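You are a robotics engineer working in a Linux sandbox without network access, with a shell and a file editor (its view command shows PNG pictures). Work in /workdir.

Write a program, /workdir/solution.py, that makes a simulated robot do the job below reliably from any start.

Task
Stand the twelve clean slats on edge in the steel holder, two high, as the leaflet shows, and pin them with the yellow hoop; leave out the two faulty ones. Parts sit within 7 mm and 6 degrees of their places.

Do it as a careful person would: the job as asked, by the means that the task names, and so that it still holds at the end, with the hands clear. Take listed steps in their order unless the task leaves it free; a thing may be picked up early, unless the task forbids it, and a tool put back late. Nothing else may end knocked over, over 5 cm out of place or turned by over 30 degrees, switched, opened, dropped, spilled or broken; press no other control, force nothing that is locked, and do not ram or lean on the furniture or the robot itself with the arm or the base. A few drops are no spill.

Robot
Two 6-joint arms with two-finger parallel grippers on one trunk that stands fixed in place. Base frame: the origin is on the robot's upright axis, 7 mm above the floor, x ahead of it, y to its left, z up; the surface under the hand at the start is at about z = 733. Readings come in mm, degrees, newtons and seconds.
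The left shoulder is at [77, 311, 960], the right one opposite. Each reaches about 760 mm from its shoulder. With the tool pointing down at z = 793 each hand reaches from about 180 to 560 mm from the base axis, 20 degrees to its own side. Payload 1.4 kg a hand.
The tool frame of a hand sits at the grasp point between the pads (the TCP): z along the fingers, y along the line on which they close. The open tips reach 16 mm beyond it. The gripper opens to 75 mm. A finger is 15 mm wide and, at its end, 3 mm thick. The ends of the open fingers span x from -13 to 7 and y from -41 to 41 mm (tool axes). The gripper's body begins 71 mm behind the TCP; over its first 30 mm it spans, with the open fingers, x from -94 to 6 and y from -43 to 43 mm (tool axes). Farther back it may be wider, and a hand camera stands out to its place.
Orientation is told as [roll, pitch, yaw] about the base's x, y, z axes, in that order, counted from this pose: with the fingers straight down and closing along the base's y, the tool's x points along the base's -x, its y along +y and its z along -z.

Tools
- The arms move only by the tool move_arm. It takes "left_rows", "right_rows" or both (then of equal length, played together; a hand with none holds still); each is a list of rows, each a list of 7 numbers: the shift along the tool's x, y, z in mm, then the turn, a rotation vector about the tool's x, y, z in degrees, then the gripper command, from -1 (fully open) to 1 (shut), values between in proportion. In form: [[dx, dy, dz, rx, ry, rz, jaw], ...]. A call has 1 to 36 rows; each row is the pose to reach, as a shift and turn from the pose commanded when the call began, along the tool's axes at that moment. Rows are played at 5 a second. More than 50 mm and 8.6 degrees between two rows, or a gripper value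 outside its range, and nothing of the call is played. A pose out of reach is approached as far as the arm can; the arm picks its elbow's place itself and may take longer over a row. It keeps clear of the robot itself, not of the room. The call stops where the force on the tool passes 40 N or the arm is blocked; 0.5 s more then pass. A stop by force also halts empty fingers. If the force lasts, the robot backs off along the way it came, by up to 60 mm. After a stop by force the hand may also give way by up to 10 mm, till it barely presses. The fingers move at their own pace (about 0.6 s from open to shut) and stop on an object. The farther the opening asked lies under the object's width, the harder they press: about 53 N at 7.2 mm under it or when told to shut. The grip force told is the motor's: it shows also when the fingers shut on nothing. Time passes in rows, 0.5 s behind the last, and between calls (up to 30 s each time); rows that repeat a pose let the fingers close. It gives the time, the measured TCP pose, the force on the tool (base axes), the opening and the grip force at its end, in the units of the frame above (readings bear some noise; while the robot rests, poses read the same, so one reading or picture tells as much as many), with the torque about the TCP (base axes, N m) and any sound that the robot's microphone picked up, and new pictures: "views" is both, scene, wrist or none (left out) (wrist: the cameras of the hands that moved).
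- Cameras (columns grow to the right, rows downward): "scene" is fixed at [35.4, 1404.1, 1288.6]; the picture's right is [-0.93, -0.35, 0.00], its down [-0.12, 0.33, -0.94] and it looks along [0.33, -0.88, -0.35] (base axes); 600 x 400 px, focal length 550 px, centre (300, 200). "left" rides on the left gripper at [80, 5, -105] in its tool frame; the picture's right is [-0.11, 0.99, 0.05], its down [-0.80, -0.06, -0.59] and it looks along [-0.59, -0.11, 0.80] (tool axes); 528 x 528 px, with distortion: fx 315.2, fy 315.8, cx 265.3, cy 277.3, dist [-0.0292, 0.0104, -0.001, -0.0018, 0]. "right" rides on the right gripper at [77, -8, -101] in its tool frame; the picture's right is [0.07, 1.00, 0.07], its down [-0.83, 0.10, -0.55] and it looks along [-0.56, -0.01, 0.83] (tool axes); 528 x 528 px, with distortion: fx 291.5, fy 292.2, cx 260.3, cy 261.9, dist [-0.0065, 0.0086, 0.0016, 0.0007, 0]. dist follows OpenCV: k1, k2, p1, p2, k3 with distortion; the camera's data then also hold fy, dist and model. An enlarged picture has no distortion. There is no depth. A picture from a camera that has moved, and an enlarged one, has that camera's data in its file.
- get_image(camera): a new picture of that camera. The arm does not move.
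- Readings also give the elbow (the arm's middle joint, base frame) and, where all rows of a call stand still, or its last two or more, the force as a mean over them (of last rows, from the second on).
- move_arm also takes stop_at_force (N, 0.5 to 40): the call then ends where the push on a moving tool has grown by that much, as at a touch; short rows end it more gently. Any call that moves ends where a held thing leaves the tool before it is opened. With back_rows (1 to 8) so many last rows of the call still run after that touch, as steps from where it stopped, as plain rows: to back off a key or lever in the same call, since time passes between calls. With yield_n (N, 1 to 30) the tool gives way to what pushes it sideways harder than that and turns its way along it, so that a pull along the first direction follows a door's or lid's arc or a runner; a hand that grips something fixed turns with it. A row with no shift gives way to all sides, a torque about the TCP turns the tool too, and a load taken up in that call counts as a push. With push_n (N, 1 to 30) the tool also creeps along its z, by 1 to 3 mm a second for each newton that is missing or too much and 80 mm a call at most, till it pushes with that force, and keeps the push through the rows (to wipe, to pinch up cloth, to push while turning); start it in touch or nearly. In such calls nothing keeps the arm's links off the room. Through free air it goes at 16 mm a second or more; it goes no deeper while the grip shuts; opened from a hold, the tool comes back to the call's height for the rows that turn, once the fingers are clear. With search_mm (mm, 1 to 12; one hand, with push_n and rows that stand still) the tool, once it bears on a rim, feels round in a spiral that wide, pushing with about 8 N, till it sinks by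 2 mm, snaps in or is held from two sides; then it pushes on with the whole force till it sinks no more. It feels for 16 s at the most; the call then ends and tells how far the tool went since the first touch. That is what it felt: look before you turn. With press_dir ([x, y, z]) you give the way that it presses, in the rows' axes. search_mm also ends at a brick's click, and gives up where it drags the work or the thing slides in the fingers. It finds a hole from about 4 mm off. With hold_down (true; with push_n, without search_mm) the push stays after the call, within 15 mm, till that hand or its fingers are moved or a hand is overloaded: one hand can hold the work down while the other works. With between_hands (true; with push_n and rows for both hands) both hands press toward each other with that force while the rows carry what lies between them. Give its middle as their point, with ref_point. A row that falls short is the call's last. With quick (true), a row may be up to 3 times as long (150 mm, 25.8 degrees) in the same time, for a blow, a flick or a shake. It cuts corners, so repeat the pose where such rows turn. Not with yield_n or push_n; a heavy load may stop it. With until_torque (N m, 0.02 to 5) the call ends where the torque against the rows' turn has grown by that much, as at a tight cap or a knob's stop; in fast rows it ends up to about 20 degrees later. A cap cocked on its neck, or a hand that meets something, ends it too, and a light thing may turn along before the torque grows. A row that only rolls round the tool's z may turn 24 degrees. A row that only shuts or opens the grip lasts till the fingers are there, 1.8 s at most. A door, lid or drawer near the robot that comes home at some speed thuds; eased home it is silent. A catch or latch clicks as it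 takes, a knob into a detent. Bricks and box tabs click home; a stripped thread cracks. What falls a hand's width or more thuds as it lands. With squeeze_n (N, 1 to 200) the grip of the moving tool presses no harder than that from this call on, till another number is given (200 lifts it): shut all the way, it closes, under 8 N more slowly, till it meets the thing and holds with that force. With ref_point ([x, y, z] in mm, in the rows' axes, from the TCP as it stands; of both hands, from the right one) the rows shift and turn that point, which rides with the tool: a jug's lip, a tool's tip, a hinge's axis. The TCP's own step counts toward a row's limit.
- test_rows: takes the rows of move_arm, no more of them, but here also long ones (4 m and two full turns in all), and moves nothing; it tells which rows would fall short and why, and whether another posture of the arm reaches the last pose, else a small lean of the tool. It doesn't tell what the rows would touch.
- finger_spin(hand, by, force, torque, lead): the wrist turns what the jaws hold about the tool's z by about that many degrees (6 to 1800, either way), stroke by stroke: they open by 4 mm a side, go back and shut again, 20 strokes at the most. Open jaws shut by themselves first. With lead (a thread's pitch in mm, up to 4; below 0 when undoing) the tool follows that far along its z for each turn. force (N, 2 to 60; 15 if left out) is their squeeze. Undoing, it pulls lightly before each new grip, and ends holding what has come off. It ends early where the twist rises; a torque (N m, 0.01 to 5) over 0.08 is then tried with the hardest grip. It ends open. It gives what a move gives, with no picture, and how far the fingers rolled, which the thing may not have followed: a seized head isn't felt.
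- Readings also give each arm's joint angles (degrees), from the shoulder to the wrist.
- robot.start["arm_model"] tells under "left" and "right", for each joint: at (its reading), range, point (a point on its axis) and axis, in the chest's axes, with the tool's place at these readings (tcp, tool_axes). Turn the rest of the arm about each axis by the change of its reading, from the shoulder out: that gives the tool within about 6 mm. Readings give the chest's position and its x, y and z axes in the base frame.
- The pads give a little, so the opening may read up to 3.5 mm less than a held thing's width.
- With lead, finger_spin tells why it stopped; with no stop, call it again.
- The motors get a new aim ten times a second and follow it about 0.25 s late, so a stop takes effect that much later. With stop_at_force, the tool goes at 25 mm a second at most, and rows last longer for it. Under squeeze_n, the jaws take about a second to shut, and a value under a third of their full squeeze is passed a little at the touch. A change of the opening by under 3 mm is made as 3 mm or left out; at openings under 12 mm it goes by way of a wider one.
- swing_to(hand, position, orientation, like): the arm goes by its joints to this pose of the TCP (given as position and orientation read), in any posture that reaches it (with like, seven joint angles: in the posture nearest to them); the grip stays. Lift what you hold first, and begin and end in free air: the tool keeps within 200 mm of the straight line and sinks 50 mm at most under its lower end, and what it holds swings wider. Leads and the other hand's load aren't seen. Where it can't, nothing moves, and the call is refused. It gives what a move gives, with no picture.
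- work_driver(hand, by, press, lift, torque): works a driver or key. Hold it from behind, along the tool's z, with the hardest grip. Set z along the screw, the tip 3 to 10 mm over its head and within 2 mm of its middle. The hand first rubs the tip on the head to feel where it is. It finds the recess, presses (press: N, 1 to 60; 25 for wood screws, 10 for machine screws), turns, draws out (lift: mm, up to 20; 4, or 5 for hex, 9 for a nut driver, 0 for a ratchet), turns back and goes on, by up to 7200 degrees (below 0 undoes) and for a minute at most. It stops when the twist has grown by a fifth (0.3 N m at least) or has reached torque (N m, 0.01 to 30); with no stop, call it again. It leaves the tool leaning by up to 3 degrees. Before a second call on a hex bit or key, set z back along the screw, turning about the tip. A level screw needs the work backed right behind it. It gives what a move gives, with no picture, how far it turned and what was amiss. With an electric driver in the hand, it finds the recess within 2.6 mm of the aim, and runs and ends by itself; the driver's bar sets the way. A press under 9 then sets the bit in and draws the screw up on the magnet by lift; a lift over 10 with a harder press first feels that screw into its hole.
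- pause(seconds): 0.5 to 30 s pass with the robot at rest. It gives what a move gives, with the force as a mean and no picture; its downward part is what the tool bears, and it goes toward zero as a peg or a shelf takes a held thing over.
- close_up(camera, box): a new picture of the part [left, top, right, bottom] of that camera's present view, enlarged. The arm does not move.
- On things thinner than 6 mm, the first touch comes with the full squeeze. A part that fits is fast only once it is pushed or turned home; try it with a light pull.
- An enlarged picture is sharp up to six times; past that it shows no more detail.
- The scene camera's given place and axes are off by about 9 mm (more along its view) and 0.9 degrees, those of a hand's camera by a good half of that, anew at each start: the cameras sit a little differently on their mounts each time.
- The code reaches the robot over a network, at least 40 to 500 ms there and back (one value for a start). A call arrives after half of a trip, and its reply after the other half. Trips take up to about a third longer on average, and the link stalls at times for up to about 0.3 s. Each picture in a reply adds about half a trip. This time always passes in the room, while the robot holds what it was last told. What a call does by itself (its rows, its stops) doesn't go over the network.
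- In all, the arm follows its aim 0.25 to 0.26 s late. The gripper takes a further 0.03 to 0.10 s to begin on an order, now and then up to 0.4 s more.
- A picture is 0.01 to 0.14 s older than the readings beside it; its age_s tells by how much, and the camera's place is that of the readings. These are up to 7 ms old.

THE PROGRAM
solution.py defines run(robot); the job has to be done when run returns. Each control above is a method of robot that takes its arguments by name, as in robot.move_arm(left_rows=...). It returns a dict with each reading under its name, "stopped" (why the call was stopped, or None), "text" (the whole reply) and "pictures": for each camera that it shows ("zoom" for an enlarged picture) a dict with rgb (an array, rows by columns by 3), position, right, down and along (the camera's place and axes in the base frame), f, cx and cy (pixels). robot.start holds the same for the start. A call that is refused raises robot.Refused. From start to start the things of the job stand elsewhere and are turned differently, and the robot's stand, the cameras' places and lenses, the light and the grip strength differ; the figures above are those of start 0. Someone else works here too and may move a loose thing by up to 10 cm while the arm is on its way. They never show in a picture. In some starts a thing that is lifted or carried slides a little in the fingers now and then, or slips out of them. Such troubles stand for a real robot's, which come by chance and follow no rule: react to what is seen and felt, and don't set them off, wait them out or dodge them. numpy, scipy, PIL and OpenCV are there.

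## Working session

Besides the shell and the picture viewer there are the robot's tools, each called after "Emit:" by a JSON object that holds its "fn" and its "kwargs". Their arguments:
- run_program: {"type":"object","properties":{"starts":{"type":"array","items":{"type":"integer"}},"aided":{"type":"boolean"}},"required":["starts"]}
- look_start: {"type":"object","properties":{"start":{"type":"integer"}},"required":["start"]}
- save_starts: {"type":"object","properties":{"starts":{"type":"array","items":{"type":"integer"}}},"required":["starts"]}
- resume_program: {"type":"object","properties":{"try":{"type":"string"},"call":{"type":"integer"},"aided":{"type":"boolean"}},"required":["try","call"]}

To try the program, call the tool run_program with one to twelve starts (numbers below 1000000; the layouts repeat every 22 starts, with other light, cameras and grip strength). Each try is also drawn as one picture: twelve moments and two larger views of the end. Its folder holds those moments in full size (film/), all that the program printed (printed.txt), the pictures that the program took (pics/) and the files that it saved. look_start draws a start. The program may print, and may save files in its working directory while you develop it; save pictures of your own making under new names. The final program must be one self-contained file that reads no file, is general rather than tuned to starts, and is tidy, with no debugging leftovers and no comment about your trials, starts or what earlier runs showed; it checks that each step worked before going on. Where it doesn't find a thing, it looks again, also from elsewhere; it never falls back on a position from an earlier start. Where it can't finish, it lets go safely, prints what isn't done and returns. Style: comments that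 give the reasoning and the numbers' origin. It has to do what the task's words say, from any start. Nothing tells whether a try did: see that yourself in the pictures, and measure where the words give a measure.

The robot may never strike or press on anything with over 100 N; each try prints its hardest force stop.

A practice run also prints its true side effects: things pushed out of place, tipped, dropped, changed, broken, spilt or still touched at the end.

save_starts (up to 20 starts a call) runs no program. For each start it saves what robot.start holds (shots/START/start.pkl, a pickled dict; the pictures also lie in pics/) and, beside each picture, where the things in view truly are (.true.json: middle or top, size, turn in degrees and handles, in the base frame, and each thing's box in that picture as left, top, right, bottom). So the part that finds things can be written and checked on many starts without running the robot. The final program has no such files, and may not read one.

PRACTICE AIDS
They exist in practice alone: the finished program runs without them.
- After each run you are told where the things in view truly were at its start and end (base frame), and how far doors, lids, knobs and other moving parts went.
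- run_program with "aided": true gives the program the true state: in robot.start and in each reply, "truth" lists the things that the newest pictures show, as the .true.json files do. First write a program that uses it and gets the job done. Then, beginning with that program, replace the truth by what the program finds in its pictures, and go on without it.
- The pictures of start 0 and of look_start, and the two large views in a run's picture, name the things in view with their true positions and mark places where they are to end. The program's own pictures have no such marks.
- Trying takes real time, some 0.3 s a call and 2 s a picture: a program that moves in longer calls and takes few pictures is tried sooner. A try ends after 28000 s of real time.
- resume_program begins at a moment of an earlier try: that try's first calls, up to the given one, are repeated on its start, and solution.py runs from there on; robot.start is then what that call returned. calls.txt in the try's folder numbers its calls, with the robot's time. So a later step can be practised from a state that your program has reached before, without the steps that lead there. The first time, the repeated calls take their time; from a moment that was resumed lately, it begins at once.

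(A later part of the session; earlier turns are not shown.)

```bash
cd /workdir; cat src/d_survey.py src/e_paths.py
```

```text
# ---------------------------------------------------------------------------
# The survey: where things are, and how wrong the arms' readings are
# ---------------------------------------------------------------------------

# The size of the errors that the robot's description allows: joints' zeros, foot, camera's mount.
ERROR_SIZES = np.r_[spread(0.7 * DEG, 2.5), spread((12, 3, 4), (0.3, 0.8, 0.3)), spread((4, 4, 10), 0.5)]
NUDGE_SIZE = spread(0.35, 0.06)             # what that model misses in one view
ON_BENCH = spread((30, 30, 0.01), (0.01, 0.01, 15))     # how a thing on a level top can move


class Scene:
    """What is known of the bench. Its frame is the base frame, levelled to the bench's top."""

    def __init__(self):
        self.bench_z = 740.0                # a first guess only: the task gives about 733 +- 10
        self.scale = 1.0
        self.loose = []                     # slats on the bench, the faulty ones too
        self.stack = []                     # slats in the holder, in the leaflet's order
        self.astray = []                    # slats that have left their place and haven't been seen since
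        self.borrowed = {}                  # the first poses of slats that were set aside
        self.holder = self.hoop = None
        self.block = []
        self.surveyed = False

    def fixtures(self):
        return self.block + [box for thing in (self.holder, self.hoop) if thing for box in thing.boxes()]

    def obstacles(self, *but):
        """Boxes round all the job's things but those named."""
        things = (self.holder, self.hoop, *self.loose, *self.stack)
        return self.block + [box for thing in things if thing and thing not in but for box in thing.boxes()]

    def bench(self):
        return placed(shift(z=self.bench_z), [((0, -2000, -100), (2000, 2000, 0))])

    def unsurveyed(self):
        """Where a passing hand has no business: the row of tins and the leaning leaflet behind
        the holder, or, till the survey is done, the whole middle up to the hoop's height."""
        if not self.surveyed:
            return placed(shift(z=self.bench_z), [((280, -250, 0), (2000, 350, 185))])
        return (placed(self.holder.pose @ shift(285) @ turn(Y, 27 * DEG), [((0, -200, 0), (100, 400, 320))])
                + placed(self.holder.pose, [((355, -2000, 0), (600, 2000, 130))]))

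    def find_slats(self, views, level=0.0, sure=0.6):
        """The slats that the views show lying flat, `level` over the bench, and that aren't known yet; surest first."""
        k, tried, found = self.scale, [], {}
        screens = self.obstacles(*self.loose)
        for top in slat_candidates(views, self.bench_z + (level + THICK) * k, WIDTH * k, LENGTH * k, screens):
            slat = Slat(top @ shift(z=-THICK / 2 * k), k)
            if overlap(slat, [*self.loose, *found]) > 0.15 or overlap(slat, tried) > 0.8:
                continue
            tried.append(Slat(slat.pose, k))
            share = agreement(fit(slat, views, ON_BENCH, screens=screens), 25) if sure else 1
            if share > sure and overlap(slat, [*self.loose, *found]) <= 0.15:
                found[slat] = share
        return sorted(found, key=found.get, reverse=True)

    def missing(self):
        return 14 - len(self.loose) - len(self.stack)

    def faulty(self):
        """Knots cover 15 % of a faulty slat's top and stain 40 %; a clean one shows under 1 %."""
        return [slat for slat in sorted(self.loose + self.astray, key=lambda slat: -slat.flaw)[:2] if slat.flaw > 0.05]

    def lose(self, thing):
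        """Note that a thing isn't where it was."""
        if thing is self.hoop:
            self.hoop = None
        elif thing not in self.astray:
            self.loose, self.stack = ([slat for slat in slats if slat is not thing] for slats in (self.loose, self.stack))
            self.astray.append(thing)

    def admit(self, seen, views):
        """Note a slat that has turned up. If any are astray, it's the one that it looks most like."""
        seen.flaw = flaw(seen, views, self.obstacles(*self.loose))
        slat = min(self.astray, key=lambda slat: abs(slat.flaw - seen.flaw), default=seen)
        self.astray = [other for other in self.astray if other is not slat]
        slat.pose, slat.lying = seen.pose, seen.lying
        self.loose.append(slat)

    def update_slats(self, views):
        """Note the slats that the views show to be gone, and those that have turned up on the bench."""
        for slat in self.loose:
            found = [Edges(view, slat, self.obstacles(slat)).find(3) for view in views]
            if sum(len(edges.found) for edges in found) > 60 and agreement(found) < 0.55:
                self.lose(slat)
        for slat in self.find_slats(views)[:self.missing()] if self.missing() else []:
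            self.admit(slat, views)

    def stray_lumps(self, views, coloured, alike):
        """Lumps of points that look `coloured` from every side, and not only before the things `alike`."""
        axes = np.arange(-290, 331, 6), np.arange(-650, 801, 6), np.arange(4, 190, 6)
        points = apply(self.holder.pose, np.stack(grid(*axes), -1))
        masks, fresh = [np.float32(coloured(view.rgb)) for view in views], 0
        for view, mask in zip(views, masks):
            unexplained = mask * view.clear
            for pose, half in (box for thing in alike for box in thing.boxes()):
                pixels, zoom = view.project(apply(pose, corners(-half - 3, half + 3)))
                if zoom.max() < 20:
                    cv2.fillConvexPoly(unexplained, cv2.convexHull(pixels.astype(np.int32)), 0)
            fresh = fresh + view.sample(view.project(points)[0].reshape(len(axes[0]), -1, 2), unexplained).ravel()
        index = np.nonzero(fresh > 1.5)[0]
        index = index[distance(points[index], self.obstacles()) > 3]
        votes, voters = 0, 0
        for view, mask in zip(views, masks):
            pixels = np.clip(view.project(points[index])[0], 0, np.subtract(view.size, 1))
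            seen = view.sees(pixels) & ~hidden(view.eye, points[index], self.obstacles())
            votes = votes + seen * cv2.dilate(mask, np.ones((3, 3)))[tuple(pixels.round().astype(int).T[::-1])]
            voters = voters + seen
        solid = np.zeros(len(points), bool)
        solid[index] = votes > 0.8 * voters + 0.5
        labels = ndimage.label(ndimage.binary_dilation(solid.reshape(*map(len, axes)), iterations=7))[0].ravel() * solid
        sizes = np.bincount(labels[solid], minlength=1)
        return [points[labels == label] for label in np.argsort(-sizes)[:3] if sizes[label] > 40]

    def find_fallen(self, kind, views):
        """Find a slat or the hoop that has fallen and may lie any way: a lump of its colour gives
        its middle and one axis; the turn about that is tried out against its edges."""
        alike = [thing for thing in (*self.loose, *self.stack, self.hoop) if thing and kind is Slat]
        for lump in self.stray_lumps(views, kind.coloured, alike):
            axes = np.linalg.svd(lump - lump.mean(0), full_matrices=False)[2].T
            frame = shift(*axes @ np.percentile(lump @ axes, (2, 98), axis=0).mean(0))
            frame[:3, :3] = axes * np.linalg.det(axes)
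            near = [view for view in views if view.sees(view.project(lump)[0]).mean() > 0.6]
            screens, trials = self.obstacles(), {}
            for pose in frame @ kind.turns(self.scale):
                thing, poses = kind(pose, self.scale), shift(*grid(*[np.arange(-16, 17, 4)] * 3)) @ pose
                thing.lying = False
                score = sum(contrast(Edges(view, thing, screens), poses, 3) for view in near) + np.zeros(len(poses))
                thing.pose, trials[thing] = poses[np.argmax(score)], score.max()
            shares = {thing: agreement(fit(thing, near, spread(10, 8), (12, 8, 5, 3, 2), screens), 100)
                      for thing in sorted(trials, key=trials.get)[-4:]}
            if max(shares.values()) > 0.5:
                return max(shares, key=shares.get)
        return None

    def align(self, view, degrees):
        """Turn a new view, by up to `degrees`, so that the known slats fall on those in it."""
        angles = np.linspace(-degrees, degrees, 15) * DEG
        nudges = np.stack(grid([0], [0], [0], angles, angles, angles[[3, 7, 11]]), -1)
        back = view.pose @ inv(view.pose @ to_pose(nudges))
        score = sum(contrast(Edges(view, slat), back @ slat.pose, 5) for slat in self.loose)
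        view.nudge = nudges[np.argmax(score * (1 - 0.1 * (norm(nudges, axis=1) / angles[-1]) ** 2))]
        view.locate()
        for reach in (12, 8, 5, 3):
            found = [Edges(view, slat).find(reach) for slat in self.loose]
            for _ in range(3):
                points, misfit, gradient = map(np.concatenate, zip(*[edges.misfit() for edges in found]))
                weight = np.concatenate([edges.found for edges in found]) / (1 + (5 * misfit / reach) ** 2)
                rows, prior = -step_gradient(view.pose, points, gradient), spread(2 * degrees, degrees / 2) ** -2
                view.nudge = view.nudge - np.linalg.solve(np.diag(prior) + rows.T @ (rows * weight[:, None]),
                                                          prior * view.nudge + rows.T @ (weight * misfit))
                view.locate()

    def register(self, view, screens):
        """Move a view so that it shows the holder's holes where they are known to be."""
        seen = copy(self.holder)
        if agreement(fit(seen, [view], spread((2, 2, 1), (0.01, 0.01, 0.5)), (5, 3, 2), screens)) > 0.5:
            view.nudge = to_step(inv(view.pose) @ self.holder.pose @ inv(seen.pose) @ view.pose)
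            view.locate()

    def adjust(self, arms, views, reaches):
        """Fit all unknowns to all edges at once: both arms' errors, the bench's height, the scale,
        each thing's place and each view's nudge. The links' lengths give the unit of length."""
        things = self.loose + ([self.holder] if self.holder else [])
        sizes = np.r_[ERROR_SIZES, ERROR_SIZES, 15, 0.06, np.tile([100, 100, 1], len(things)),
                      np.tile(NUDGE_SIZE, len(views))]
        first_thing, first_view = 38, 38 + 3 * len(things)
        for reach in reaches:
            found = [(v, t, Edges(view, thing, [] if thing is self.holder else self.fixtures()).find(reach))
                     for v, view in enumerate(views) for t, thing in enumerate(things)]
            found = [(v, t, edges) for v, t, edges in found if edges.found.sum() > 0.4 * max(len(edges.found), 10)]
            for _ in range(2):
                now = np.r_[arms[0].errors.ravel(), arms[1].errors.ravel(), self.bench_z - 740, self.scale - 1,
                            np.zeros(3 * len(things)), np.concatenate([view.nudge for view in views])]
                weights, pull = np.diag(sizes ** -2), now / sizes ** 2
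                for v, t, edges in found:
                    view, thing = edges.view, edges.thing
                    points, misfit, gradient = edges.misfit()
                    by_camera = -step_gradient(view.pose, points, gradient)
                    rows = np.c_[-step_gradient(np.eye(4), points, gradient) @ joint_steps(view.frames, 0).T,
                                 -step_gradient(view.arm.base, points, gradient), by_camera, gradient[:, Z],
                                 ((points - [*thing.middle[:2], self.bench_z]) * gradient).sum(1) / self.scale,
                                 step_gradient(thing.pose, points, gradient)[:, [0, 1, 5]], by_camera]
                    index = np.r_[18 * arms.index(view.arm) + np.arange(18), 36, 37,
                                  first_thing + 3 * t + np.arange(3), first_view + 6 * v + np.arange(6)]
                    weight = edges.found / 0.5 ** 2 / (1 + (5 * misfit / reach) ** 2)
                    weights[np.ix_(index, index)] += rows.T @ (rows * weight[:, None])
                    pull[index] += rows.T @ (weight * misfit)
                change = -np.linalg.solve(weights, pull)
                for arm, part in zip(arms, change[:36].reshape(2, 3, 6)):
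                    arm.errors = arm.errors + part
                self.bench_z += change[36]
                self.scale += change[37]
                for thing, (x, y, angle) in zip(things, change[first_thing:first_view].reshape(-1, 3)):
                    thing.pose, thing.scale = thing.pose @ shift(x, y) @ turn(Z, angle), self.scale
                    thing.pose[Z, 3] = self.bench_z + (0 if thing is self.holder else THICK / 2 * self.scale)
                for view, part in zip(views, change[first_view:].reshape(-1, 6)):
                    view.nudge = view.nudge + part
                    view.locate()

    def find_hoop(self, views):
        """Try the upright hoop everywhere in the middle of the bench against the yellow in the views."""
        x, y, angle = grid(np.arange(280, 640, 8), np.arange(-250, 450, 8), np.arange(-30, 31, 10) * DEG)
        poses = shift(x, y, self.bench_z + PARKED_Z * self.scale) @ turn(Z, angle)
        points = apply(poses, Hoop.spine[Hoop.spine[:, 0, Z] > -110, 0][::3] * self.scale)
        score = 0.0
        for view in views:
            yellow = np.float32(Hoop.coloured(view.rgb))
            pixels = view.project(points)[0]
            score = score + (view.sample(pixels, cv2.GaussianBlur(yellow, (0, 0), 5)) * view.sees(pixels)).sum(1)
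        hoop = Hoop(poses[np.argmax(score)], self.scale)
        if agreement(fit(hoop, views, ON_BENCH, screens=placed(hoop.pose, [BLOCK_BOX], self.scale)), 40) > 0.35:
            self.hoop, self.block = hoop, placed(hoop.pose, [BLOCK_BOX], self.scale)

    def find_holder(self, views):
        """Look on the bearers' level for two dark spots in grey, as far apart as the hoop's legs."""
        plan = Plan(views, self.bench_z + BEARER_Z * self.scale, 1.5, (220, -350), (720, 350))
        total, count = 0.0, 0.0
        for rgb, seen in plan.layers:
            grey = cv2.GaussianBlur(rgb.mean(-1), (0, 0), 1.3)
            round_it = cv2.morphologyEx(grey, cv2.MORPH_CLOSE, np.ones((1, 15)))
            round_it = np.minimum(round_it, cv2.morphologyEx(grey, cv2.MORPH_CLOSE, np.ones((15, 1))))
            near = cv2.blur(rgb, (11, 11))
            seen = ndimage.binary_erosion(seen, iterations=5)
            total = total + seen * (near[..., 0] < 1.25 * near[..., 2]) * (round_it - grey) / (round_it + 10)
            count = count + seen
        score = np.float32(total / (count + 1))
        rows, columns = np.nonzero((score > 0.08) & (score == cv2.dilate(score, np.ones((9, 9)))))
        spots = [(score[r, c], plan.low + plan.cell * np.array([c, r])) for r, c in zip(rows, columns)]
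        pairs = [(min(a, b), *(near + far) / 2, np.arctan2(*(far - near)[::-1]))
                 for a, near in spots for b, far in spots
                 if abs(norm(far - near) - 2 * LEG_X * self.scale) < 6 and unit(far - near)[X] > 0.7]
        for _, x, y, angle in sorted(pairs, reverse=True)[:3]:
            holder = Holder(shift(x, y, self.bench_z) @ turn(Z, angle), self.scale)
            if agreement(fit(holder, views, ON_BENCH, (4, 3, 2)), 40) > 0.5:
                self.holder = holder
                return


# ---------------------------------------------------------------------------
# Keeping clear: the arms are balls (x, y, z, radius), everything else is boxes
# ---------------------------------------------------------------------------

LINK_BALLS = {1: np.array([(0, 0, z, 38) for z in np.linspace(0, 264, 7)]),
              2: np.array([(x, 0, 60, 34) for x in np.linspace(40, 245, 6)]),
              3: np.array([(35, 0, 45, 30), (74, 0, 60, 42)])}
BODY_BALLS = np.array([(x, y, -80, 11) for x, y in zip(*grid(np.linspace(-85, -2, 5), np.linspace(-34, 34, 4)))]
                      + [(-44, 0, z, 31) for z in (-115, -145, -175)] + [(x, 0, -121, 8) for x in (5, 25, 45, 60)])
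TRUNK = placed(np.eye(4), [((-60, -455, 790), (163, 455, 856)), ((-35, -35, 850), (35, 35, 1600)),
                           ((15, 255, 850), (105, 345, 930)), ((15, -345, 850), (105, -255, 930))])
MARGIN = 16.0                               # on the way: the tool cuts corners and sags by up to 10 mm


def finger_balls(opening):
    balls = []
    for z in (14.5, 11, 7, 2, -4, -11, -20, -31, -44, -58):
        least, thick = (np.interp(-z, -FINGER[:, 0], FINGER[:, i]) for i in (1, 2))
        for x, side in zip(*grid(np.linspace(least + thick / 2, 7 - thick / 2, 3 + (z < -10)), (-1, 1))):
            balls.append((x, side * (opening + thick) / 2, z, thick / 2))
    return np.array(balls)


def moved(pose, balls):
    points = apply(pose, balls[:, :3])
    return np.concatenate([points, np.broadcast_to(balls[:, 3:], points.shape[:-1] + (1,))], -1)


def hand_balls(arm, opening=None):
    camera = [*apply(arm.told_mount, (0, 0, -14)), 23]
    return np.vstack([finger_balls(arm.opening if opening is None else opening), BODY_BALLS, camera])


def arm_balls(arm, q, opening=None, load=True):
    frames = chain(arm.base, q)
    parts = [moved(frames[link], balls) for link, balls in LINK_BALLS.items()]
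    parts.append(moved(frames[-1], hand_balls(arm, opening)))
    if load and arm.held:
        parts.append(moved(frames[-1] @ arm.in_hand, arm.held.balls * arm.held.scale))
    return np.concatenate(parts, -2)


def hand_boxes(arm):
    """The hand as a screen before the other camera."""
    half = arm.opening / 2
    boxes = [((x, -half - thick, z), (8, half + thick, front)) for front, (z, x, thick) in zip(FINGER[:, 0], FINGER[1:])]
    return placed(arm.tool, boxes + [((-94, -43, -200), (8, 43, -70))])


def gap(balls, boxes):
    """The least distance between each set of balls and the boxes."""
    return (distance(balls[..., :3], boxes) - balls[..., 3]).min(-1)


def gap_between(a, b):
    """The least distance between two sets of balls."""
    p, q = a[..., :3], np.swapaxes(b[..., :3], -1, -2)
    squares = (p ** 2).sum(-1, keepdims=True) + (q ** 2).sum(-2, keepdims=True) - 2 * p @ q
    return (np.sqrt(abs(squares)) - a[..., 3:] - b[..., None, :, 3]).min((-1, -2))


def lack(value, wanted):
    """A cost: 0 where `value` is as large as wanted, growing to 1 where it is zero."""
    return np.maximum(1 - value / wanted, 0) ** 2


class Options:
    """Ways to do a step, as arrays of equal length; indexing picks among them."""

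    def __init__(self, **arrays):
        vars(self).update(arrays)

    def __len__(self):
        return len(self.cost)

    def __getitem__(self, index):
        return Options(**{name: values[index] for name, values in vars(self).items()})

    def best(self, count=None):
        return self[np.argsort(self.cost)[:count]]

    def in_reach(self, arm, *tools):
        """The options whose tool poses the arm reaches, with the joint angles of the first as `q`."""
        solved = [arm.solve(tool) for tool in tools]
        room = np.min([room for _, room in solved], 0)
        bend = np.min([q[:, 2] for q, _ in solved], 0) - STRAIGHT
        self.q, self.cost = solved[0][0], self.cost + 2 * lack(room, 8) + 5 * lack(bend, 60 * DEG)
        self.cost += arm.whim * CHANCE.random(len(self))
        return self[room > 2]


class Mover(Rig):
    """The robot, finding its way among the things of the scene."""

    def __init__(self, robot):
        super().__init__(robot)
        self.scene = Scene()

    def clearance(self, arm, q, opening=None, alone=False):
        """How far the arm and its load would be from everything else (if `alone`, but the other arm)."""
        upper_arm, rest = np.split(arm_balls(arm, q, opening), [len(LINK_BALLS[1])], -2)
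        hand = rest[..., len(LINK_BALLS[2]):, :]
        boxes = self.scene.obstacles(arm.held) + self.scene.bench() + self.scene.unsurveyed() + TRUNK
        least = np.minimum(gap(rest, boxes), gap_between(upper_arm, hand))
        return least if alone else np.minimum(least, self.apart(arm, q, self.other(arm).q, opening))

    def apart(self, arm, q, other_q, opening=None):
        """The room between the arms. The robot itself keeps them up to 30 mm off each other's links."""
        both = arm_balls(arm, q, opening), arm_balls(self.other(arm), other_q)
        for balls in both:
            balls[..., :len(LINK_BALLS[1]) + len(LINK_BALLS[2]), 3] += 18
            balls[..., :sum(map(len, LINK_BALLS.values())), 3] += 12
        return gap_between(*both)

    def route(self, arm, goal, margin):
        """A joint path to `goal` that keeps `margin` mm clear, as far as its ends allow: straight if
        that will do, else by way of two poses over its ends, else by way of any two. Or None."""
        ends, opening = np.array([arm.q, goal]), max(arm.opening, 37.5 * (1 - arm.jaw))
        at_ends = self.clearance(arm, ends, opening) - 2
        rises = sorted(zip(*grid(*[(0, 40, 90, 150, 220)] * 2)), key=sum)
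        lean_back = np.array([0, -1, 0.2, 0.5, 0, 0]) / 400         # raises the hand by about a mm
        detours = [detour for rise in rises for detour in (arm.solve(shift(z=rise) @ arm.tool_at(ends))[0],
                                                           ends + np.outer(rise, lean_back))]
        scatter = np.random.default_rng(0).normal(size=(4, len(detours), 2, 6)) * [1, 1, 1, 2, 2, 3] * DEG
        detours += [detour for size, changes in zip((3, 6, 11, 18), scatter) for detour in detours + size * changes]
        for detour in detours:
            stations = np.vstack([ends[0], np.clip(detour, *(LIMITS + arm.errors[0])), goal])
            stations[1:3, 2] = np.maximum(stations[1:3, 2], np.minimum(ends[:, 2], STRAIGHT + 35 * DEG))
            path = pace({arm: stations}, 12, 3)[arm]
            steps = np.arange(len(path))
            wanted = np.minimum(at_ends[0] + (steps + 1) * margin / 24, at_ends[1] + steps[::-1] * margin / 24)
            if all((self.clearance(arm, path[some], opening) > np.minimum(wanted[some], margin)).all()
                   for some in (steps[::6], steps)):
                return path
        return None

    def travel(self, arm, tool, make_way=True):
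        """Go to a pose through free air. The other arm makes way if it must and has nothing to hold."""
        goal, other = arm.solve(tool)[0], self.other(arm)
        if make_way and not other.held:
            if self.apart(arm, goal, other.q) > 2 * MARGIN:
                with suppress(NoWay, Crowded):
                    return self.travel(arm, tool, False)
            self.park(other)
        for margin in (1.5 * MARGIN, 0.7 * MARGIN):
            path = self.route(arm, goal, margin)
            if path is not None:
                return self.follow({arm: path})
        raise NoWay(f"the {arm.name} arm finds no clear way")

    def park(self, arm):
        self.travel(arm, tool_pose((300, 380 * arm.side, 1020), (0, -15, 0)), make_way=False)

    def view_from(self, arm, points, direction, away, screens=(), other_tool=None, unlike=()):
        """Take a camera to where it sees `points`, from about `direction` and about `away` mm off, from
        another side than the views `unlike`, and leaving room for the other hand to go on to `other_tool`."""
        other = self.other(arm)
        other_q = other.q if other_tool is None else other.solve(other_tool)[0]
        bearing, rise, far, spin = grid(np.arange(0, 360, 15) * DEG, np.arange(15, 90, 12) * DEG,
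                                        (0.85, 1, 1.3, 1.7), np.arange(0, 360, 20) * DEG)
        eyes = shift(*points.mean(0)) @ turn(Z, bearing) @ turn(Y, -90 * DEG - rise) @ shift(z=-far * away)
        # The camera's free band lies 15 degrees ahead of the tool's z; beyond it come the fingers.
        tools = eyes @ turn(Z, spin) @ inv(shift(*arm.mount[:3, 3]) @ turn(Y, -15 * DEG))
        askew = np.arccos(np.clip(-eyes[:, :3, Z] @ unit(np.array(direction)), -1, 1))
        options = Options(tool=tools, eye=eyes[:, None, :3, 3], cost=askew / (30 * DEG) + 2 * abs(np.log(far)))
        for view in unlike:
            options.cost += 10 * lack(norm(eyes[:, :3, Z] + unit(view.eye - points.mean(0)), axis=1), 0.9)
        options = options.in_reach(arm, tools)
        options.cost += abs(options.q - arm.q).max(1) / (150 * DEG)
        options = options.best(900)
        self.set_jaw(arm, 75)
        lens = View(arm, self.robot.start["pictures"][arm.name], arm.told_mount)
        seen = lens.sees(lens.project(apply(arm.tool @ inv(options.tool), points))[0])
        seen &= ~hidden(options.eye, points + 0 * options.eye, [*screens, *hand_boxes(other)])
        options.cost -= 8 * seen.mean(1)
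        options, tries = options.best(), 0
        for first in range(0, len(options), 30):
            some = options[first:first + 30]
            clear = np.minimum(self.clearance(arm, some.q, 75), self.apart(arm, some.q, other_q, 75)) > 2 * MARGIN
            if clear.any() and tries < 5:
                tries += 1
                with suppress(NoWay):
                    return self.travel(arm, some.tool[clear][0])
        raise NoWay(f"the {arm.name} camera finds no place to look from")
```

```bash
cd /workdir; cat src/f_look.py src/g_slats.py
```

```text
# ---------------------------------------------------------------------------
# Looking round
# ---------------------------------------------------------------------------

# Poses of the left tool (the right one's are mirrored), high over the bench. They turn the wrist
# every way, so that its errors can be told apart: first over the arm's own side, then over the middle.
OWN_SIDE = [(350, 350, 1040, 0, -15, 0), (440, 350, 1020, 0, -20, 0), (380, 300, 990, 15, -25, 45),
            (270, 450, 990, -40, 20, 70), (240, 300, 1010, -40, 0, 90), (420, 485, 980, 5, -15, -55),
            (465, 410, 980, 10, -25, -80), (400, 380, 1000, 45, 25, -70), (260, 260, 1050, 30, -20, -95)]
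MIDDLE = [(425, 120, 1000, 45, 25, -70), (360, 0, 1010, 0, -28, -65), (380, 80, 1010, 0, -20, -15),
          (250, -50, 980, -5, -30, 0), (370, -50, 1000, -30, 25, 35), (340, 40, 1000, -45, 25, 55)]
SLIDE = spread((12, 0.4, 6), (0.3, 8, 0.3))     # how a thing can move between the pads, in the tool's axes


def calibrate_alone(arms, views):
    """Find one arm's errors roughly, with the slats on its side as the pattern. Gives what it saw."""
    scene = Scene()
    for count, view in enumerate(views, 1):
        view.locate()
        view.mask_hand(8)
        if len(scene.loose) < 3:
            # A camera 6 degrees off draws the slats askew, so take them on trust and square them up.
            scene.loose += scene.find_slats([view], sure=0)
            scene.adjust(arms, [view], (14, 10, 7, 5, 3))
            scene.loose = []
        else:
            scene.align(view, 7 if count < 8 else 3)
            scene.adjust(arms, views[:count], (6, 3))
        if count < 3 or len(scene.loose) < 6:
            scene.loose += scene.find_slats([view], sure=0.7)
            scene.adjust(arms, views[:count], (5, 3))
    return scene


class Surveyor(Mover):

    def take_views(self, arm, poses):
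        views = []
        self.set_jaw(arm, 75)
        for x, y, z, roll, pitch, yaw in poses + arm.whim * CHANCE.uniform(-1, 1, np.shape(poses)) * [15, 25, 0, 4, 4, 8]:
            with suppress(NoWay, Crowded):
                self.travel(arm, tool_pose((x, y * arm.side, z), (roll * arm.side, pitch, yaw * arm.side)))
                views.append(self.look(arm))
        self.park(arm)
        return views

    def survey(self):
        """Calibrate both arms and find the slats, the holder and the hoop."""
        scene, views = Scene(), []
        self.scene = scene
        self.park(self.right)
        for arm in self.arms:
            arm.errors = np.zeros((3, 6))
            own = self.take_views(arm, OWN_SIDE)
            seen = calibrate_alone(self.arms, own)
            scene.loose += [slat for slat in seen.loose if slat.middle[Y] * arm.side > 0]
            scene.bench_z, scene.scale = seen.bench_z, seen.scale
            views += own
        scene.adjust(self.arms, views, (6, 6, 4, 3))
        for arm in self.arms:
            for view in self.take_views(arm, MIDDLE):
                scene.align(view, 2)
                views.append(view)
        scene.adjust(self.arms, views, (6, 4, 3))
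        for view in views:
            view.mask_hand()
        scene.find_hoop(views)
        scene.find_holder(views)
        scene.loose = []
        scene.loose = scene.find_slats(views)[:14]
        if not (scene.holder and scene.hoop and len(scene.loose) >= 12):
            raise Trouble(f"the survey shows {len(scene.loose)} slats, {'the' if scene.holder else 'no'} holder "
                          f"and {'the' if scene.hoop else 'no'} hoop")
        scene.adjust(self.arms, views, (3, 2, 2))
        for slat in scene.loose:
            slat.flaw = flaw(slat, views, scene.fixtures())
        scene.surveyed = True
        if scene.missing():
            self.look_again(self.left)

    def look_again(self, first):
        """Bring the things' places up to date, looking from more places while any is missing."""
        scene, views, second = self.scene, [], self.other(first)
        for arm, poses in ((first, OWN_SIDE), (second, OWN_SIDE), (first, MIDDLE), (second, MIDDLE)):
            self.park(self.other(arm))
            views += self.take_views(arm, poses)
            scene.update_slats(views)
            if scene.hoop and not scene.missing():
                return
        scene.hoop = scene.hoop or scene.find_fallen(Hoop, views)
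        for level in (BEARER_Z, BEARER_Z + WIDTH):          # tipped over in the holder
            for slat in scene.find_slats(views, level)[:scene.missing()]:
                scene.admit(slat, views)
        while scene.missing() and (slat := scene.find_fallen(Slat, views)):
            if slat.pose[Z, Y if slat.on_edge else Z] < 0:
                slat.pose = slat.pose @ turn(X, np.pi)
            scene.admit(slat, views)

    def sight(self, arm, slat):
        """Check from just above that a slat is still there. Gives the shift from where it was to where
        it shows now: the readings of a nearly straight arm are up to 25 mm further off."""
        view, screens = self.look(arm), self.scene.obstacles(slat)
        x, y, z = grid(np.arange(-108, 109, 6), np.arange(-27, 28, 3), (-5, 0, 5))
        poses = slat.pose @ shift(x, y, z)
        score = contrast(Edges(view, slat, screens), poses, 2.5) - (abs(x) + abs(y) + abs(z)) / 20
        seen = copy(slat)
        seen.pose = poses[np.argmax(score)]
        found = fit(seen, [view], spread((3, 5, 3), (0.2, 0.2, 1)), (5, 3, 2), screens)
        if agreement(found) < 0.55 or norm(seen.middle - slat.middle) > 32:
            raise Trouble("the slat isn't where it was")
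        return shift(*seen.middle - slat.middle)

    def measure_held(self, arm, views):
        """Find how the held thing sits between the pads now: it may have slid."""
        thing, screens = arm.held, self.scene.obstacles(arm.held) + hand_boxes(arm)
        freedom = (SLIDE.reshape(2, 3) @ arm.in_hand[:3, :3] ** 2).ravel()
        thing.pose = arm.tool @ arm.in_hand
        x, z, pitch = grid(np.arange(-32, 33, 4), np.arange(-6, 13, 3), np.arange(-24, 25, 1.5) * DEG)
        slid = arm.tool @ shift(x, 0, z) @ turn(Y, pitch) @ arm.in_hand
        score = sum(contrast(Edges(view, thing, screens), slid, 2.5) for view in views)
        results = []
        for doubt, thing.pose in ((0, thing.pose), (3.5, slid[np.argmax(score)])):
            found = fit(thing, views, freedom, (5, 3, 2), screens)
            results.append((sum(edges.agree().sum() for edges in found) - doubt, agreement(found), thing.pose))
        _, share, thing.pose = max(results, key=lambda result: result[0])
        if share < 0.35:
            thing.pose = arm.tool @ arm.in_hand
            return False
        arm.in_hand = inv(arm.tool) @ thing.pose
        return True


# ---------------------------------------------------------------------------
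# A slat's way: one hand picks it up across its width and holds it out; the other takes it
# by its upper edge and stands it in the holder. No wrist could roll it alone this near the bench.
# ---------------------------------------------------------------------------

ON_EDGE = turn(X, 90 * DEG)                 # a slat's own frame in an upright one
SLAT_POINTS = np.stack(grid((-165, -150, -50, 50, 150, 165), (-24, 24), (-10, 10)), -1)     # to have in view


def grip_pose(along, pitch, tips):
    """The tool astride a bar that runs along x: pointing ahead by `pitch`, its lowest corner at z = `tips`."""
    return shift(along, 0, tips + TIP_Z * np.cos(pitch) + 5 * abs(np.sin(pitch))) @ turn(Y, -pitch) @ DOWN


def seated(in_hand, axis):
    """A pose in the hand once the pads have centred it and squared its `axis` to themselves."""
    normal = in_hand[:3, axis] * np.sign(in_hand[Y, axis])
    pose = to_pose(np.r_[0, 0, 0, np.cross(normal, [0, 1, 0])]) @ in_hand
    return shift(y=-pose[Y, 3]) @ pose


def lower_balls(arm, q, opening):
    """The balls of the forearm and the empty hand."""
    return arm_balls(arm, q, opening, load=False)[..., len(LINK_BALLS[1]):, :]


class Stacker(Surveyor):

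    def pick_options(self, arm, slat, pose):
        """Grips across a slat that lies flat. Beside the hoop or the stack the hand leans away from them."""
        k = self.scene.scale
        flip, along, pitch, lean = grid((0, np.pi), np.arange(-130, 131, 10) * k, np.arange(-20, 41, 5) * DEG,
                                        np.array([0, -10, 10]) * DEG)
        grip = grip_pose(along, pitch, (3 if slat.lying else 6) - THICK / 2 * k)
        pose = pose @ turn(Z, flip)
        tool = pose @ shift(z=(WIDTH / 2 * k + 4) * abs(lean)) @ turn(X, lean) @ grip
        return self.with_room(arm, slat, WIDTH, Options(pose=pose, along=along, grip=grip, tool=tool,
                                                        cost=(along / 65) ** 2 + (pitch / (45 * DEG)) ** 2 + (lean != 0)))

    def edge_options(self, arm, slat, places):
        """Grips on a slat that has come to stand on edge; it can go to one of the `places` as it is."""
        flip, place = grid((0, np.pi), np.arange(len(places)))
        pose, places = slat.pose @ turn(Y, flip), places[place.astype(int)]
        return self.with_room(arm, slat, THICK, Options(pose=pose, place=place.astype(int), cost=places.cost,
                                                        tool=pose @ inv(ON_EDGE) @ places.grip))

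    def with_room(self, arm, slat, width, options):
        """The grips that the arm reaches and that have room to `spare` beside the fingers, best first."""
        options, opening = options.in_reach(arm, options.tool, options.tool @ shift(z=-50)), width * self.scene.scale
        balls = lower_balls(arm, options.q, opening)
        above = lower_balls(arm, arm.solve(options.tool @ shift(z=-45))[0], opening)
        options.spare = gap(np.concatenate([balls, (balls + above) / 2, above], 1), self.scene.obstacles(slat) + TRUNK)
        options.cost += 10 * lack(options.spare, 14)
        clear = (gap(balls, self.scene.bench()) > 0) & (gap(balls[:, -1:], self.scene.bench()) > 3)
        return options[(options.spare > 4) & clear].best()

    def slot(self, index):
        """The upright frame of a place in the stack."""
        (layer, place), k = divmod(index, 6), self.scene.scale
        return self.scene.holder.pose @ shift((STOP_X - LENGTH / 2) * k - 1, (POST_Y - THICK * (place + 0.5)) * k,
                                              (BEARER_Z + WIDTH * (layer + 0.5)) * k)

    def offset(self, x, y, z):
        """A shift along the holder's axes."""
        return shift(*self.scene.holder.pose[:3, :3] @ [x, y, z])

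    def place_options(self, arm, index):
        """A finger must fit between the slat and the one before. Its outer face slopes by 11 degrees,
        so a slat that leans out by 12 can have its foot in place. Let go, it rights itself: it
        would tip over only beyond atan(19 / 45) = 23 degrees."""
        k = self.scene.scale
        along, pitch, lean, extra = grid(np.arange(-130, 41, 10) * k, np.arange(0, 51, 5) * DEG,
                                         np.array([12] if index == 11 else [12, 6, 0]) * DEG,
                                         (0, 7, 14) if index % 6 < 2 else (0,))
        out = extra + np.maximum(0, (index % 6 > 0) * 8.5 - WIDTH * k * np.sin(lean))
        foot = shift(0, -THICK / 2 * k, -WIDTH / 2 * k)
        stand = self.slot(index) @ shift(y=-out) @ foot @ turn(X, lean) @ inv(foot)
        grip = grip_pose(along, pitch, WIDTH / 2 * k - 15)
        options = Options(along=along, out=out, stand=stand, grip=grip,
                          cost=(along / 70) ** 2 + (pitch / (45 * DEG)) ** 2 + (out > 0) + out / 10)
        options = options.in_reach(arm, stand @ grip, self.offset(-20, -20, 55) @ stand @ grip)
        balls = lower_balls(arm, options.q, THICK * k + 4)
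        options.spare = np.minimum(gap(balls, self.scene.fixtures() + TRUNK), gap(balls[:, -1:], self.scene.obstacles()))
        options.cost += 6 * lack(options.spare, 10)
        return options[options.spare > 3].best()

    def pair_up(self, giver, picks, places):
        """The cheapest pick and place whose grips leave room for each other, or None."""
        taker, k = self.other(giver), self.scene.scale
        giving, taking = hand_balls(giver, WIDTH * k + 10), hand_balls(taker, THICK * k + 14)
        cost = picks.cost[:, None] + places.cost
        apart = np.argwhere(abs(picks.along[:, None] - places.along) > 42)
        for i, j in apart[np.argsort(cost[tuple(apart.T)])[:400]]:
            if gap_between(moved(turn(X, 90 * DEG * taker.side) @ picks.grip[i], giving),
                           moved(places.grip[j], taking)) > 14:
                return picks[i], places[j]
        return None

    def shut_on(self, arm, width):
        """Shut the fingers and check that they met something that wide; the pads give by up to 3.5 mm."""
        self.grip(arm, 0)
        if arm.opening > width * self.scene.scale + 0.5:
            self.grip(arm, 0)
        if not -4.5 < arm.opening - width * self.scene.scale < 2.5:
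            raise Trouble(f"the {arm.name} fingers shut to {arm.opening} mm")

    def pick(self, arm, slat, way):
        scene = self.scene
        axis, width = (Z, THICK) if slat.on_edge else (Y, WIDTH)
        # The spare room is shared out: half inside the fingers, half outside.
        self.set_jaw(arm, width * scene.scale + np.clip(way.spare, 6, 22))
        self.travel(arm, way.tool @ shift(z=-50))
        error = self.sight(arm, slat)
        tool = error @ way.tool
        self.settle(arm, tool @ shift(z=-24), (5, np.clip(way.spare / 5, 1, 3), 5), tool, 4)
        self.line(arm, tool, mm=12)
        if arm.tool[Z, 3] > tool[Z, 3] + 2.5:
            self.line(arm, tool, touching=True)
        if arm.tool[Z, 3] > tool[Z, 3] + 7:
            raise Trouble("a finger came down on something")
        self.shut_on(arm, width)
        scene.loose.remove(slat)
        slat.lying = False
        arm.held, arm.in_hand = slat, seated(inv(arm.tool) @ error @ way.pose, axis)
        self.line(arm, shift(z=12) @ tool @ shift(z=-25))

    def meeting(self, giver, grip):
        """Where the hands meet, as the slat's upright frame: low, and over bare bench in case it falls."""
        taker, scene = self.other(giver), self.scene
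        x, y, z, yaw, pitch, roll = grid(np.arange(330, 560, 45), np.arange(-280, 281, 40), np.arange(70, 280, 40),
                                         np.array([-25, 0, 25]) * DEG, np.array([-15, 0]) * DEG,
                                         np.array([30, 45, 60]) * DEG)
        pose = shift(x, y, scene.bench_z + z) @ turn(Z, yaw) @ turn(Y, pitch) @ turn(X, -roll * taker.side)
        giving = pose @ turn(X, 90 * DEG * taker.side) @ inv(giver.in_hand)
        below = apply(pose, [(-130, 0, 0), (0, 0, 0), (130, 0, 0)]) * [1, 1, 0] + [0, 0, scene.bench_z + 5]
        cost = (z / 100 + abs(yaw) + 2 * abs(pitch) + abs(roll - 45 * DEG)
                + 2 * lack(np.maximum(distance(below, scene.fixtures()), 0), 60).mean(1)
                + 0.5 * lack(np.maximum(distance(below, scene.obstacles()), 0), 60).mean(1))
        options = Options(pose=pose, cost=cost).in_reach(giver, giving, giving @ shift(z=-45))
        options.q_giver = options.q
        options = options.in_reach(taker, options.pose @ grip, options.pose @ grip @ shift(z=-55)).best()
        for first in range(0, len(options), 30):
            some = options[first:first + 30]
            clear = ((self.clearance(giver, some.q_giver, 70, alone=True) > MARGIN + 6)
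                     & (self.clearance(taker, some.q, 50, alone=True) > MARGIN + 6))
            if clear.any():
                return some.pose[clear][0]
        raise Trouble("the hands find no place to meet")

    def hand_over(self, giver, grip):
        taker, slat, k = self.other(giver), giver.held, self.scene.scale
        upright = turn(X, -90 * DEG * taker.side)
        pose = self.meeting(giver, grip)
        self.travel(giver, pose @ inv(giver.in_hand @ upright))
        self.set_jaw(taker, THICK * k + 22)
        self.travel(taker, pose @ grip @ shift(z=-55))
        if not self.measure_held(giver, [self.look(taker)]):
            raise Trouble("the slat that is held out can't be made out")
        tool = slat.pose @ upright @ grip
        self.settle(taker, tool, (4, 2.5, 1.5), tool, 4)
        self.shut_on(taker, THICK)
        taker.held, taker.in_hand = slat, seated(inv(taker.tool) @ giver.tool @ giver.in_hand @ upright @ ON_EDGE, Z)
        giver.held = None
        self.grip(giver, WIDTH * k + 18)
        self.line(giver, giver.tool @ shift(z=-45))

    def place(self, arm, way):
        scene, slat, other = self.scene, arm.held, self.other(arm)
        stand = way.stand @ ON_EDGE
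        above = self.offset(-20, -20, 55) @ stand
        self.travel(arm, above @ inv(arm.in_hand))
        self.view_from(other, apply(above, SLAT_POINTS * scene.scale), (-0.2, other.side, 1), 270, scene.fixtures(),
                       stand @ inv(arm.in_hand))
        if not self.measure_held(arm, [self.look(other)]):
            raise Trouble("the slat over the holder can't be made out")
        tool = stand @ inv(arm.in_hand)
        self.line(arm, self.offset(-6, -5, 9) @ tool)
        self.settle(arm, self.offset(-1, -2, 4) @ tool, (2.5, 2, 2), scene.holder.pose, 3)
        if not way.out:     # the slat's foot closes up the row; one slat slides at about its weight, 1.3 N
            self.line(arm, self.offset(1.5, 0.5, 3) @ tool, force=scene.holder.pose[:3, :3] @ [1, 1.5, 0])
        self.line(arm, self.offset(2, -0.3, -2) @ tool, mm=5, touching=True)
        if arm.tool[Z, 3] > tool[Z, 3] + 1.5:
            self.line(arm, self.offset(1, -1, -3) @ tool, touching=True)
        self.grip(arm, THICK * scene.scale + 3.5)
        arm.held = None
        slat.pose = self.slot(len(scene.stack)) @ shift(y=-way.out) @ ON_EDGE
        scene.stack.append(slat)
        self.line(arm, shift(z=12) @ tool, self.offset(-3, 0, 26) @ tool, self.offset(-20, -20, 55) @ tool, mm=9)

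    def push_options(self, arm, start, end):
        """Tool poses that put the shut fingers' tips at `start`, free to go on to `end` with nothing
        but the tips touching."""
        bearing, tilt, yaw = grid(np.arange(0, 360, 15) * DEG, np.arange(15, 61, 7.5) * DEG, np.arange(0, 360, 15) * DEG)
        tool = shift(*start) @ turn(Z, bearing) @ turn(Y, -tilt) @ turn(Z, yaw - bearing) @ DOWN @ shift(z=-TIP_Z)
        options = Options(tool=tool, cost=(tilt / (60 * DEG)) ** 2 + 2 * (tool[:, :3, X] @ unit(end - start)) ** 2)
        options = options.in_reach(arm, shift(*end - start) @ tool, tool, shift(z=25) @ tool @ shift(z=-25)).best(600)
        balls = lower_balls(arm, options.q, 0)
        back = norm(balls[..., :3] - end, axis=-1)
        room = distance(balls[..., :3], self.scene.obstacles() + self.scene.bench() + TRUNK) - balls[..., 3]
        options.spare = np.where(back > 18, room / np.minimum(back, 70), 1).min(1)
        options.cost += 6 * lack(options.spare, 0.25)
        return options[options.spare > 0.05].best()

    def push(self, index, spot, axis, force):
        """Push a standing slat home along an axis of the holder, at a `spot` of its upright frame."""
        slat, slot = self.scene.stack[index], self.slot(index)
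        way_in = slot[:3, axis]
        stroke = (slot[:3, 3] - slat.middle) @ way_in
        was, slat.pose = slat.pose, shift(*stroke * way_in) @ slat.pose
        end = apply(slat.pose @ inv(ON_EDGE), np.multiply(spot, self.scene.scale)) - 3 * way_in
        ways = {arm: self.push_options(arm, end - (stroke + 9) * way_in, end) for arm in self.arms}
        slat.pose = was
        arm = min(self.arms, key=lambda arm: ways[arm].cost.min(initial=np.inf))
        if not len(ways[arm]):
            raise Trouble("no hand gets at the slat to push it home")
        tool = ways[arm].tool[0]
        clear = shift(z=25) @ tool @ shift(z=-25)
        self.set_jaw(arm, 0)
        self.travel(arm, clear)
        self.settle(arm, tool, (4, 3, 1.5), slot, 4)
        self.line(arm, shift(*(stroke + 10) * way_in) @ tool, mm=5, force=force * way_in)
        self.line(arm, shift(z=6) @ tool, clear, mm=12, touching=True)

    def inspect(self, index):
        """Look at a slat in the holder from the open side. Gives its step from its place, or None."""
        scene, slat = self.scene, self.scene.stack[index]
        # Edges along which it meets other slats don't show.
        seams = [(pose, half + [-3, 1.5, 1.5]) for other in scene.stack if other is not slat for pose, half in other.boxes()]
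        x, y, yaw = grid(np.arange(-40, 9, 4), np.arange(-36, 9, 2), np.arange(-8, 8.1, 1) * DEG)
        poses = self.slot(index) @ shift(x, y) @ turn(Z, yaw) @ ON_EDGE
        poses = poses[y + 100 * abs(yaw) < 7]
        for direction in ((-0.2, -1, 1), (-0.7, -1, 0.7), (0.2, -0.6, 1)):
            self.view_from(self.right, apply(slat.pose, SLAT_POINTS * scene.scale), direction, 270, scene.fixtures())
            view, hand = self.look(self.right), hand_boxes(self.left)
            # The holes in the same picture make the measure free of the camera's own error.
            fit(scene.holder, [view], spread((1, 1, 0.1), (0.01, 0.01, 0.5)), (3, 2), scene.obstacles(scene.holder) + hand)
            seen, screens = copy(slat), scene.fixtures() + hand + seams
            score = contrast(Edges(view, slat, screens), poses, 2.5) - norm(poses[:, :3, 3] - slat.middle, axis=1) / 20
            seen.pose = poses[np.argmax(score)]
            if agreement(fit(seen, [view], spread((10, 0.5, 10), (0.3, 3, 0.3)), (5, 3, 2), screens), 20) > 0.55:
                slat.pose = seen.pose
                return to_step(inv(self.slot(index)) @ slat.pose @ inv(ON_EDGE))
        return None

    def true_up(self, index):
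        """Check a slat, and push it home if need be: the hoop's legs pass only 3.5 mm from a tight row."""
        for attempt in range(3):
            off = self.inspect(index)
            if off is None:
                raise Trouble(f"slat {index + 1} doesn't stand in its place")
            if off[X] < -5:
                self.push(index, (-LENGTH / 2, 0, -5), X, 2 + attempt)
            elif -off[Y] + 100 * abs(off[5]) > 1.6 + attempt:
                # Low down, or the slat would tip before it slides.
                self.push(index, (0, -THICK / 2, 8 - WIDTH / 2), Y, 2.5 + 2 * attempt)
            else:
                return
```

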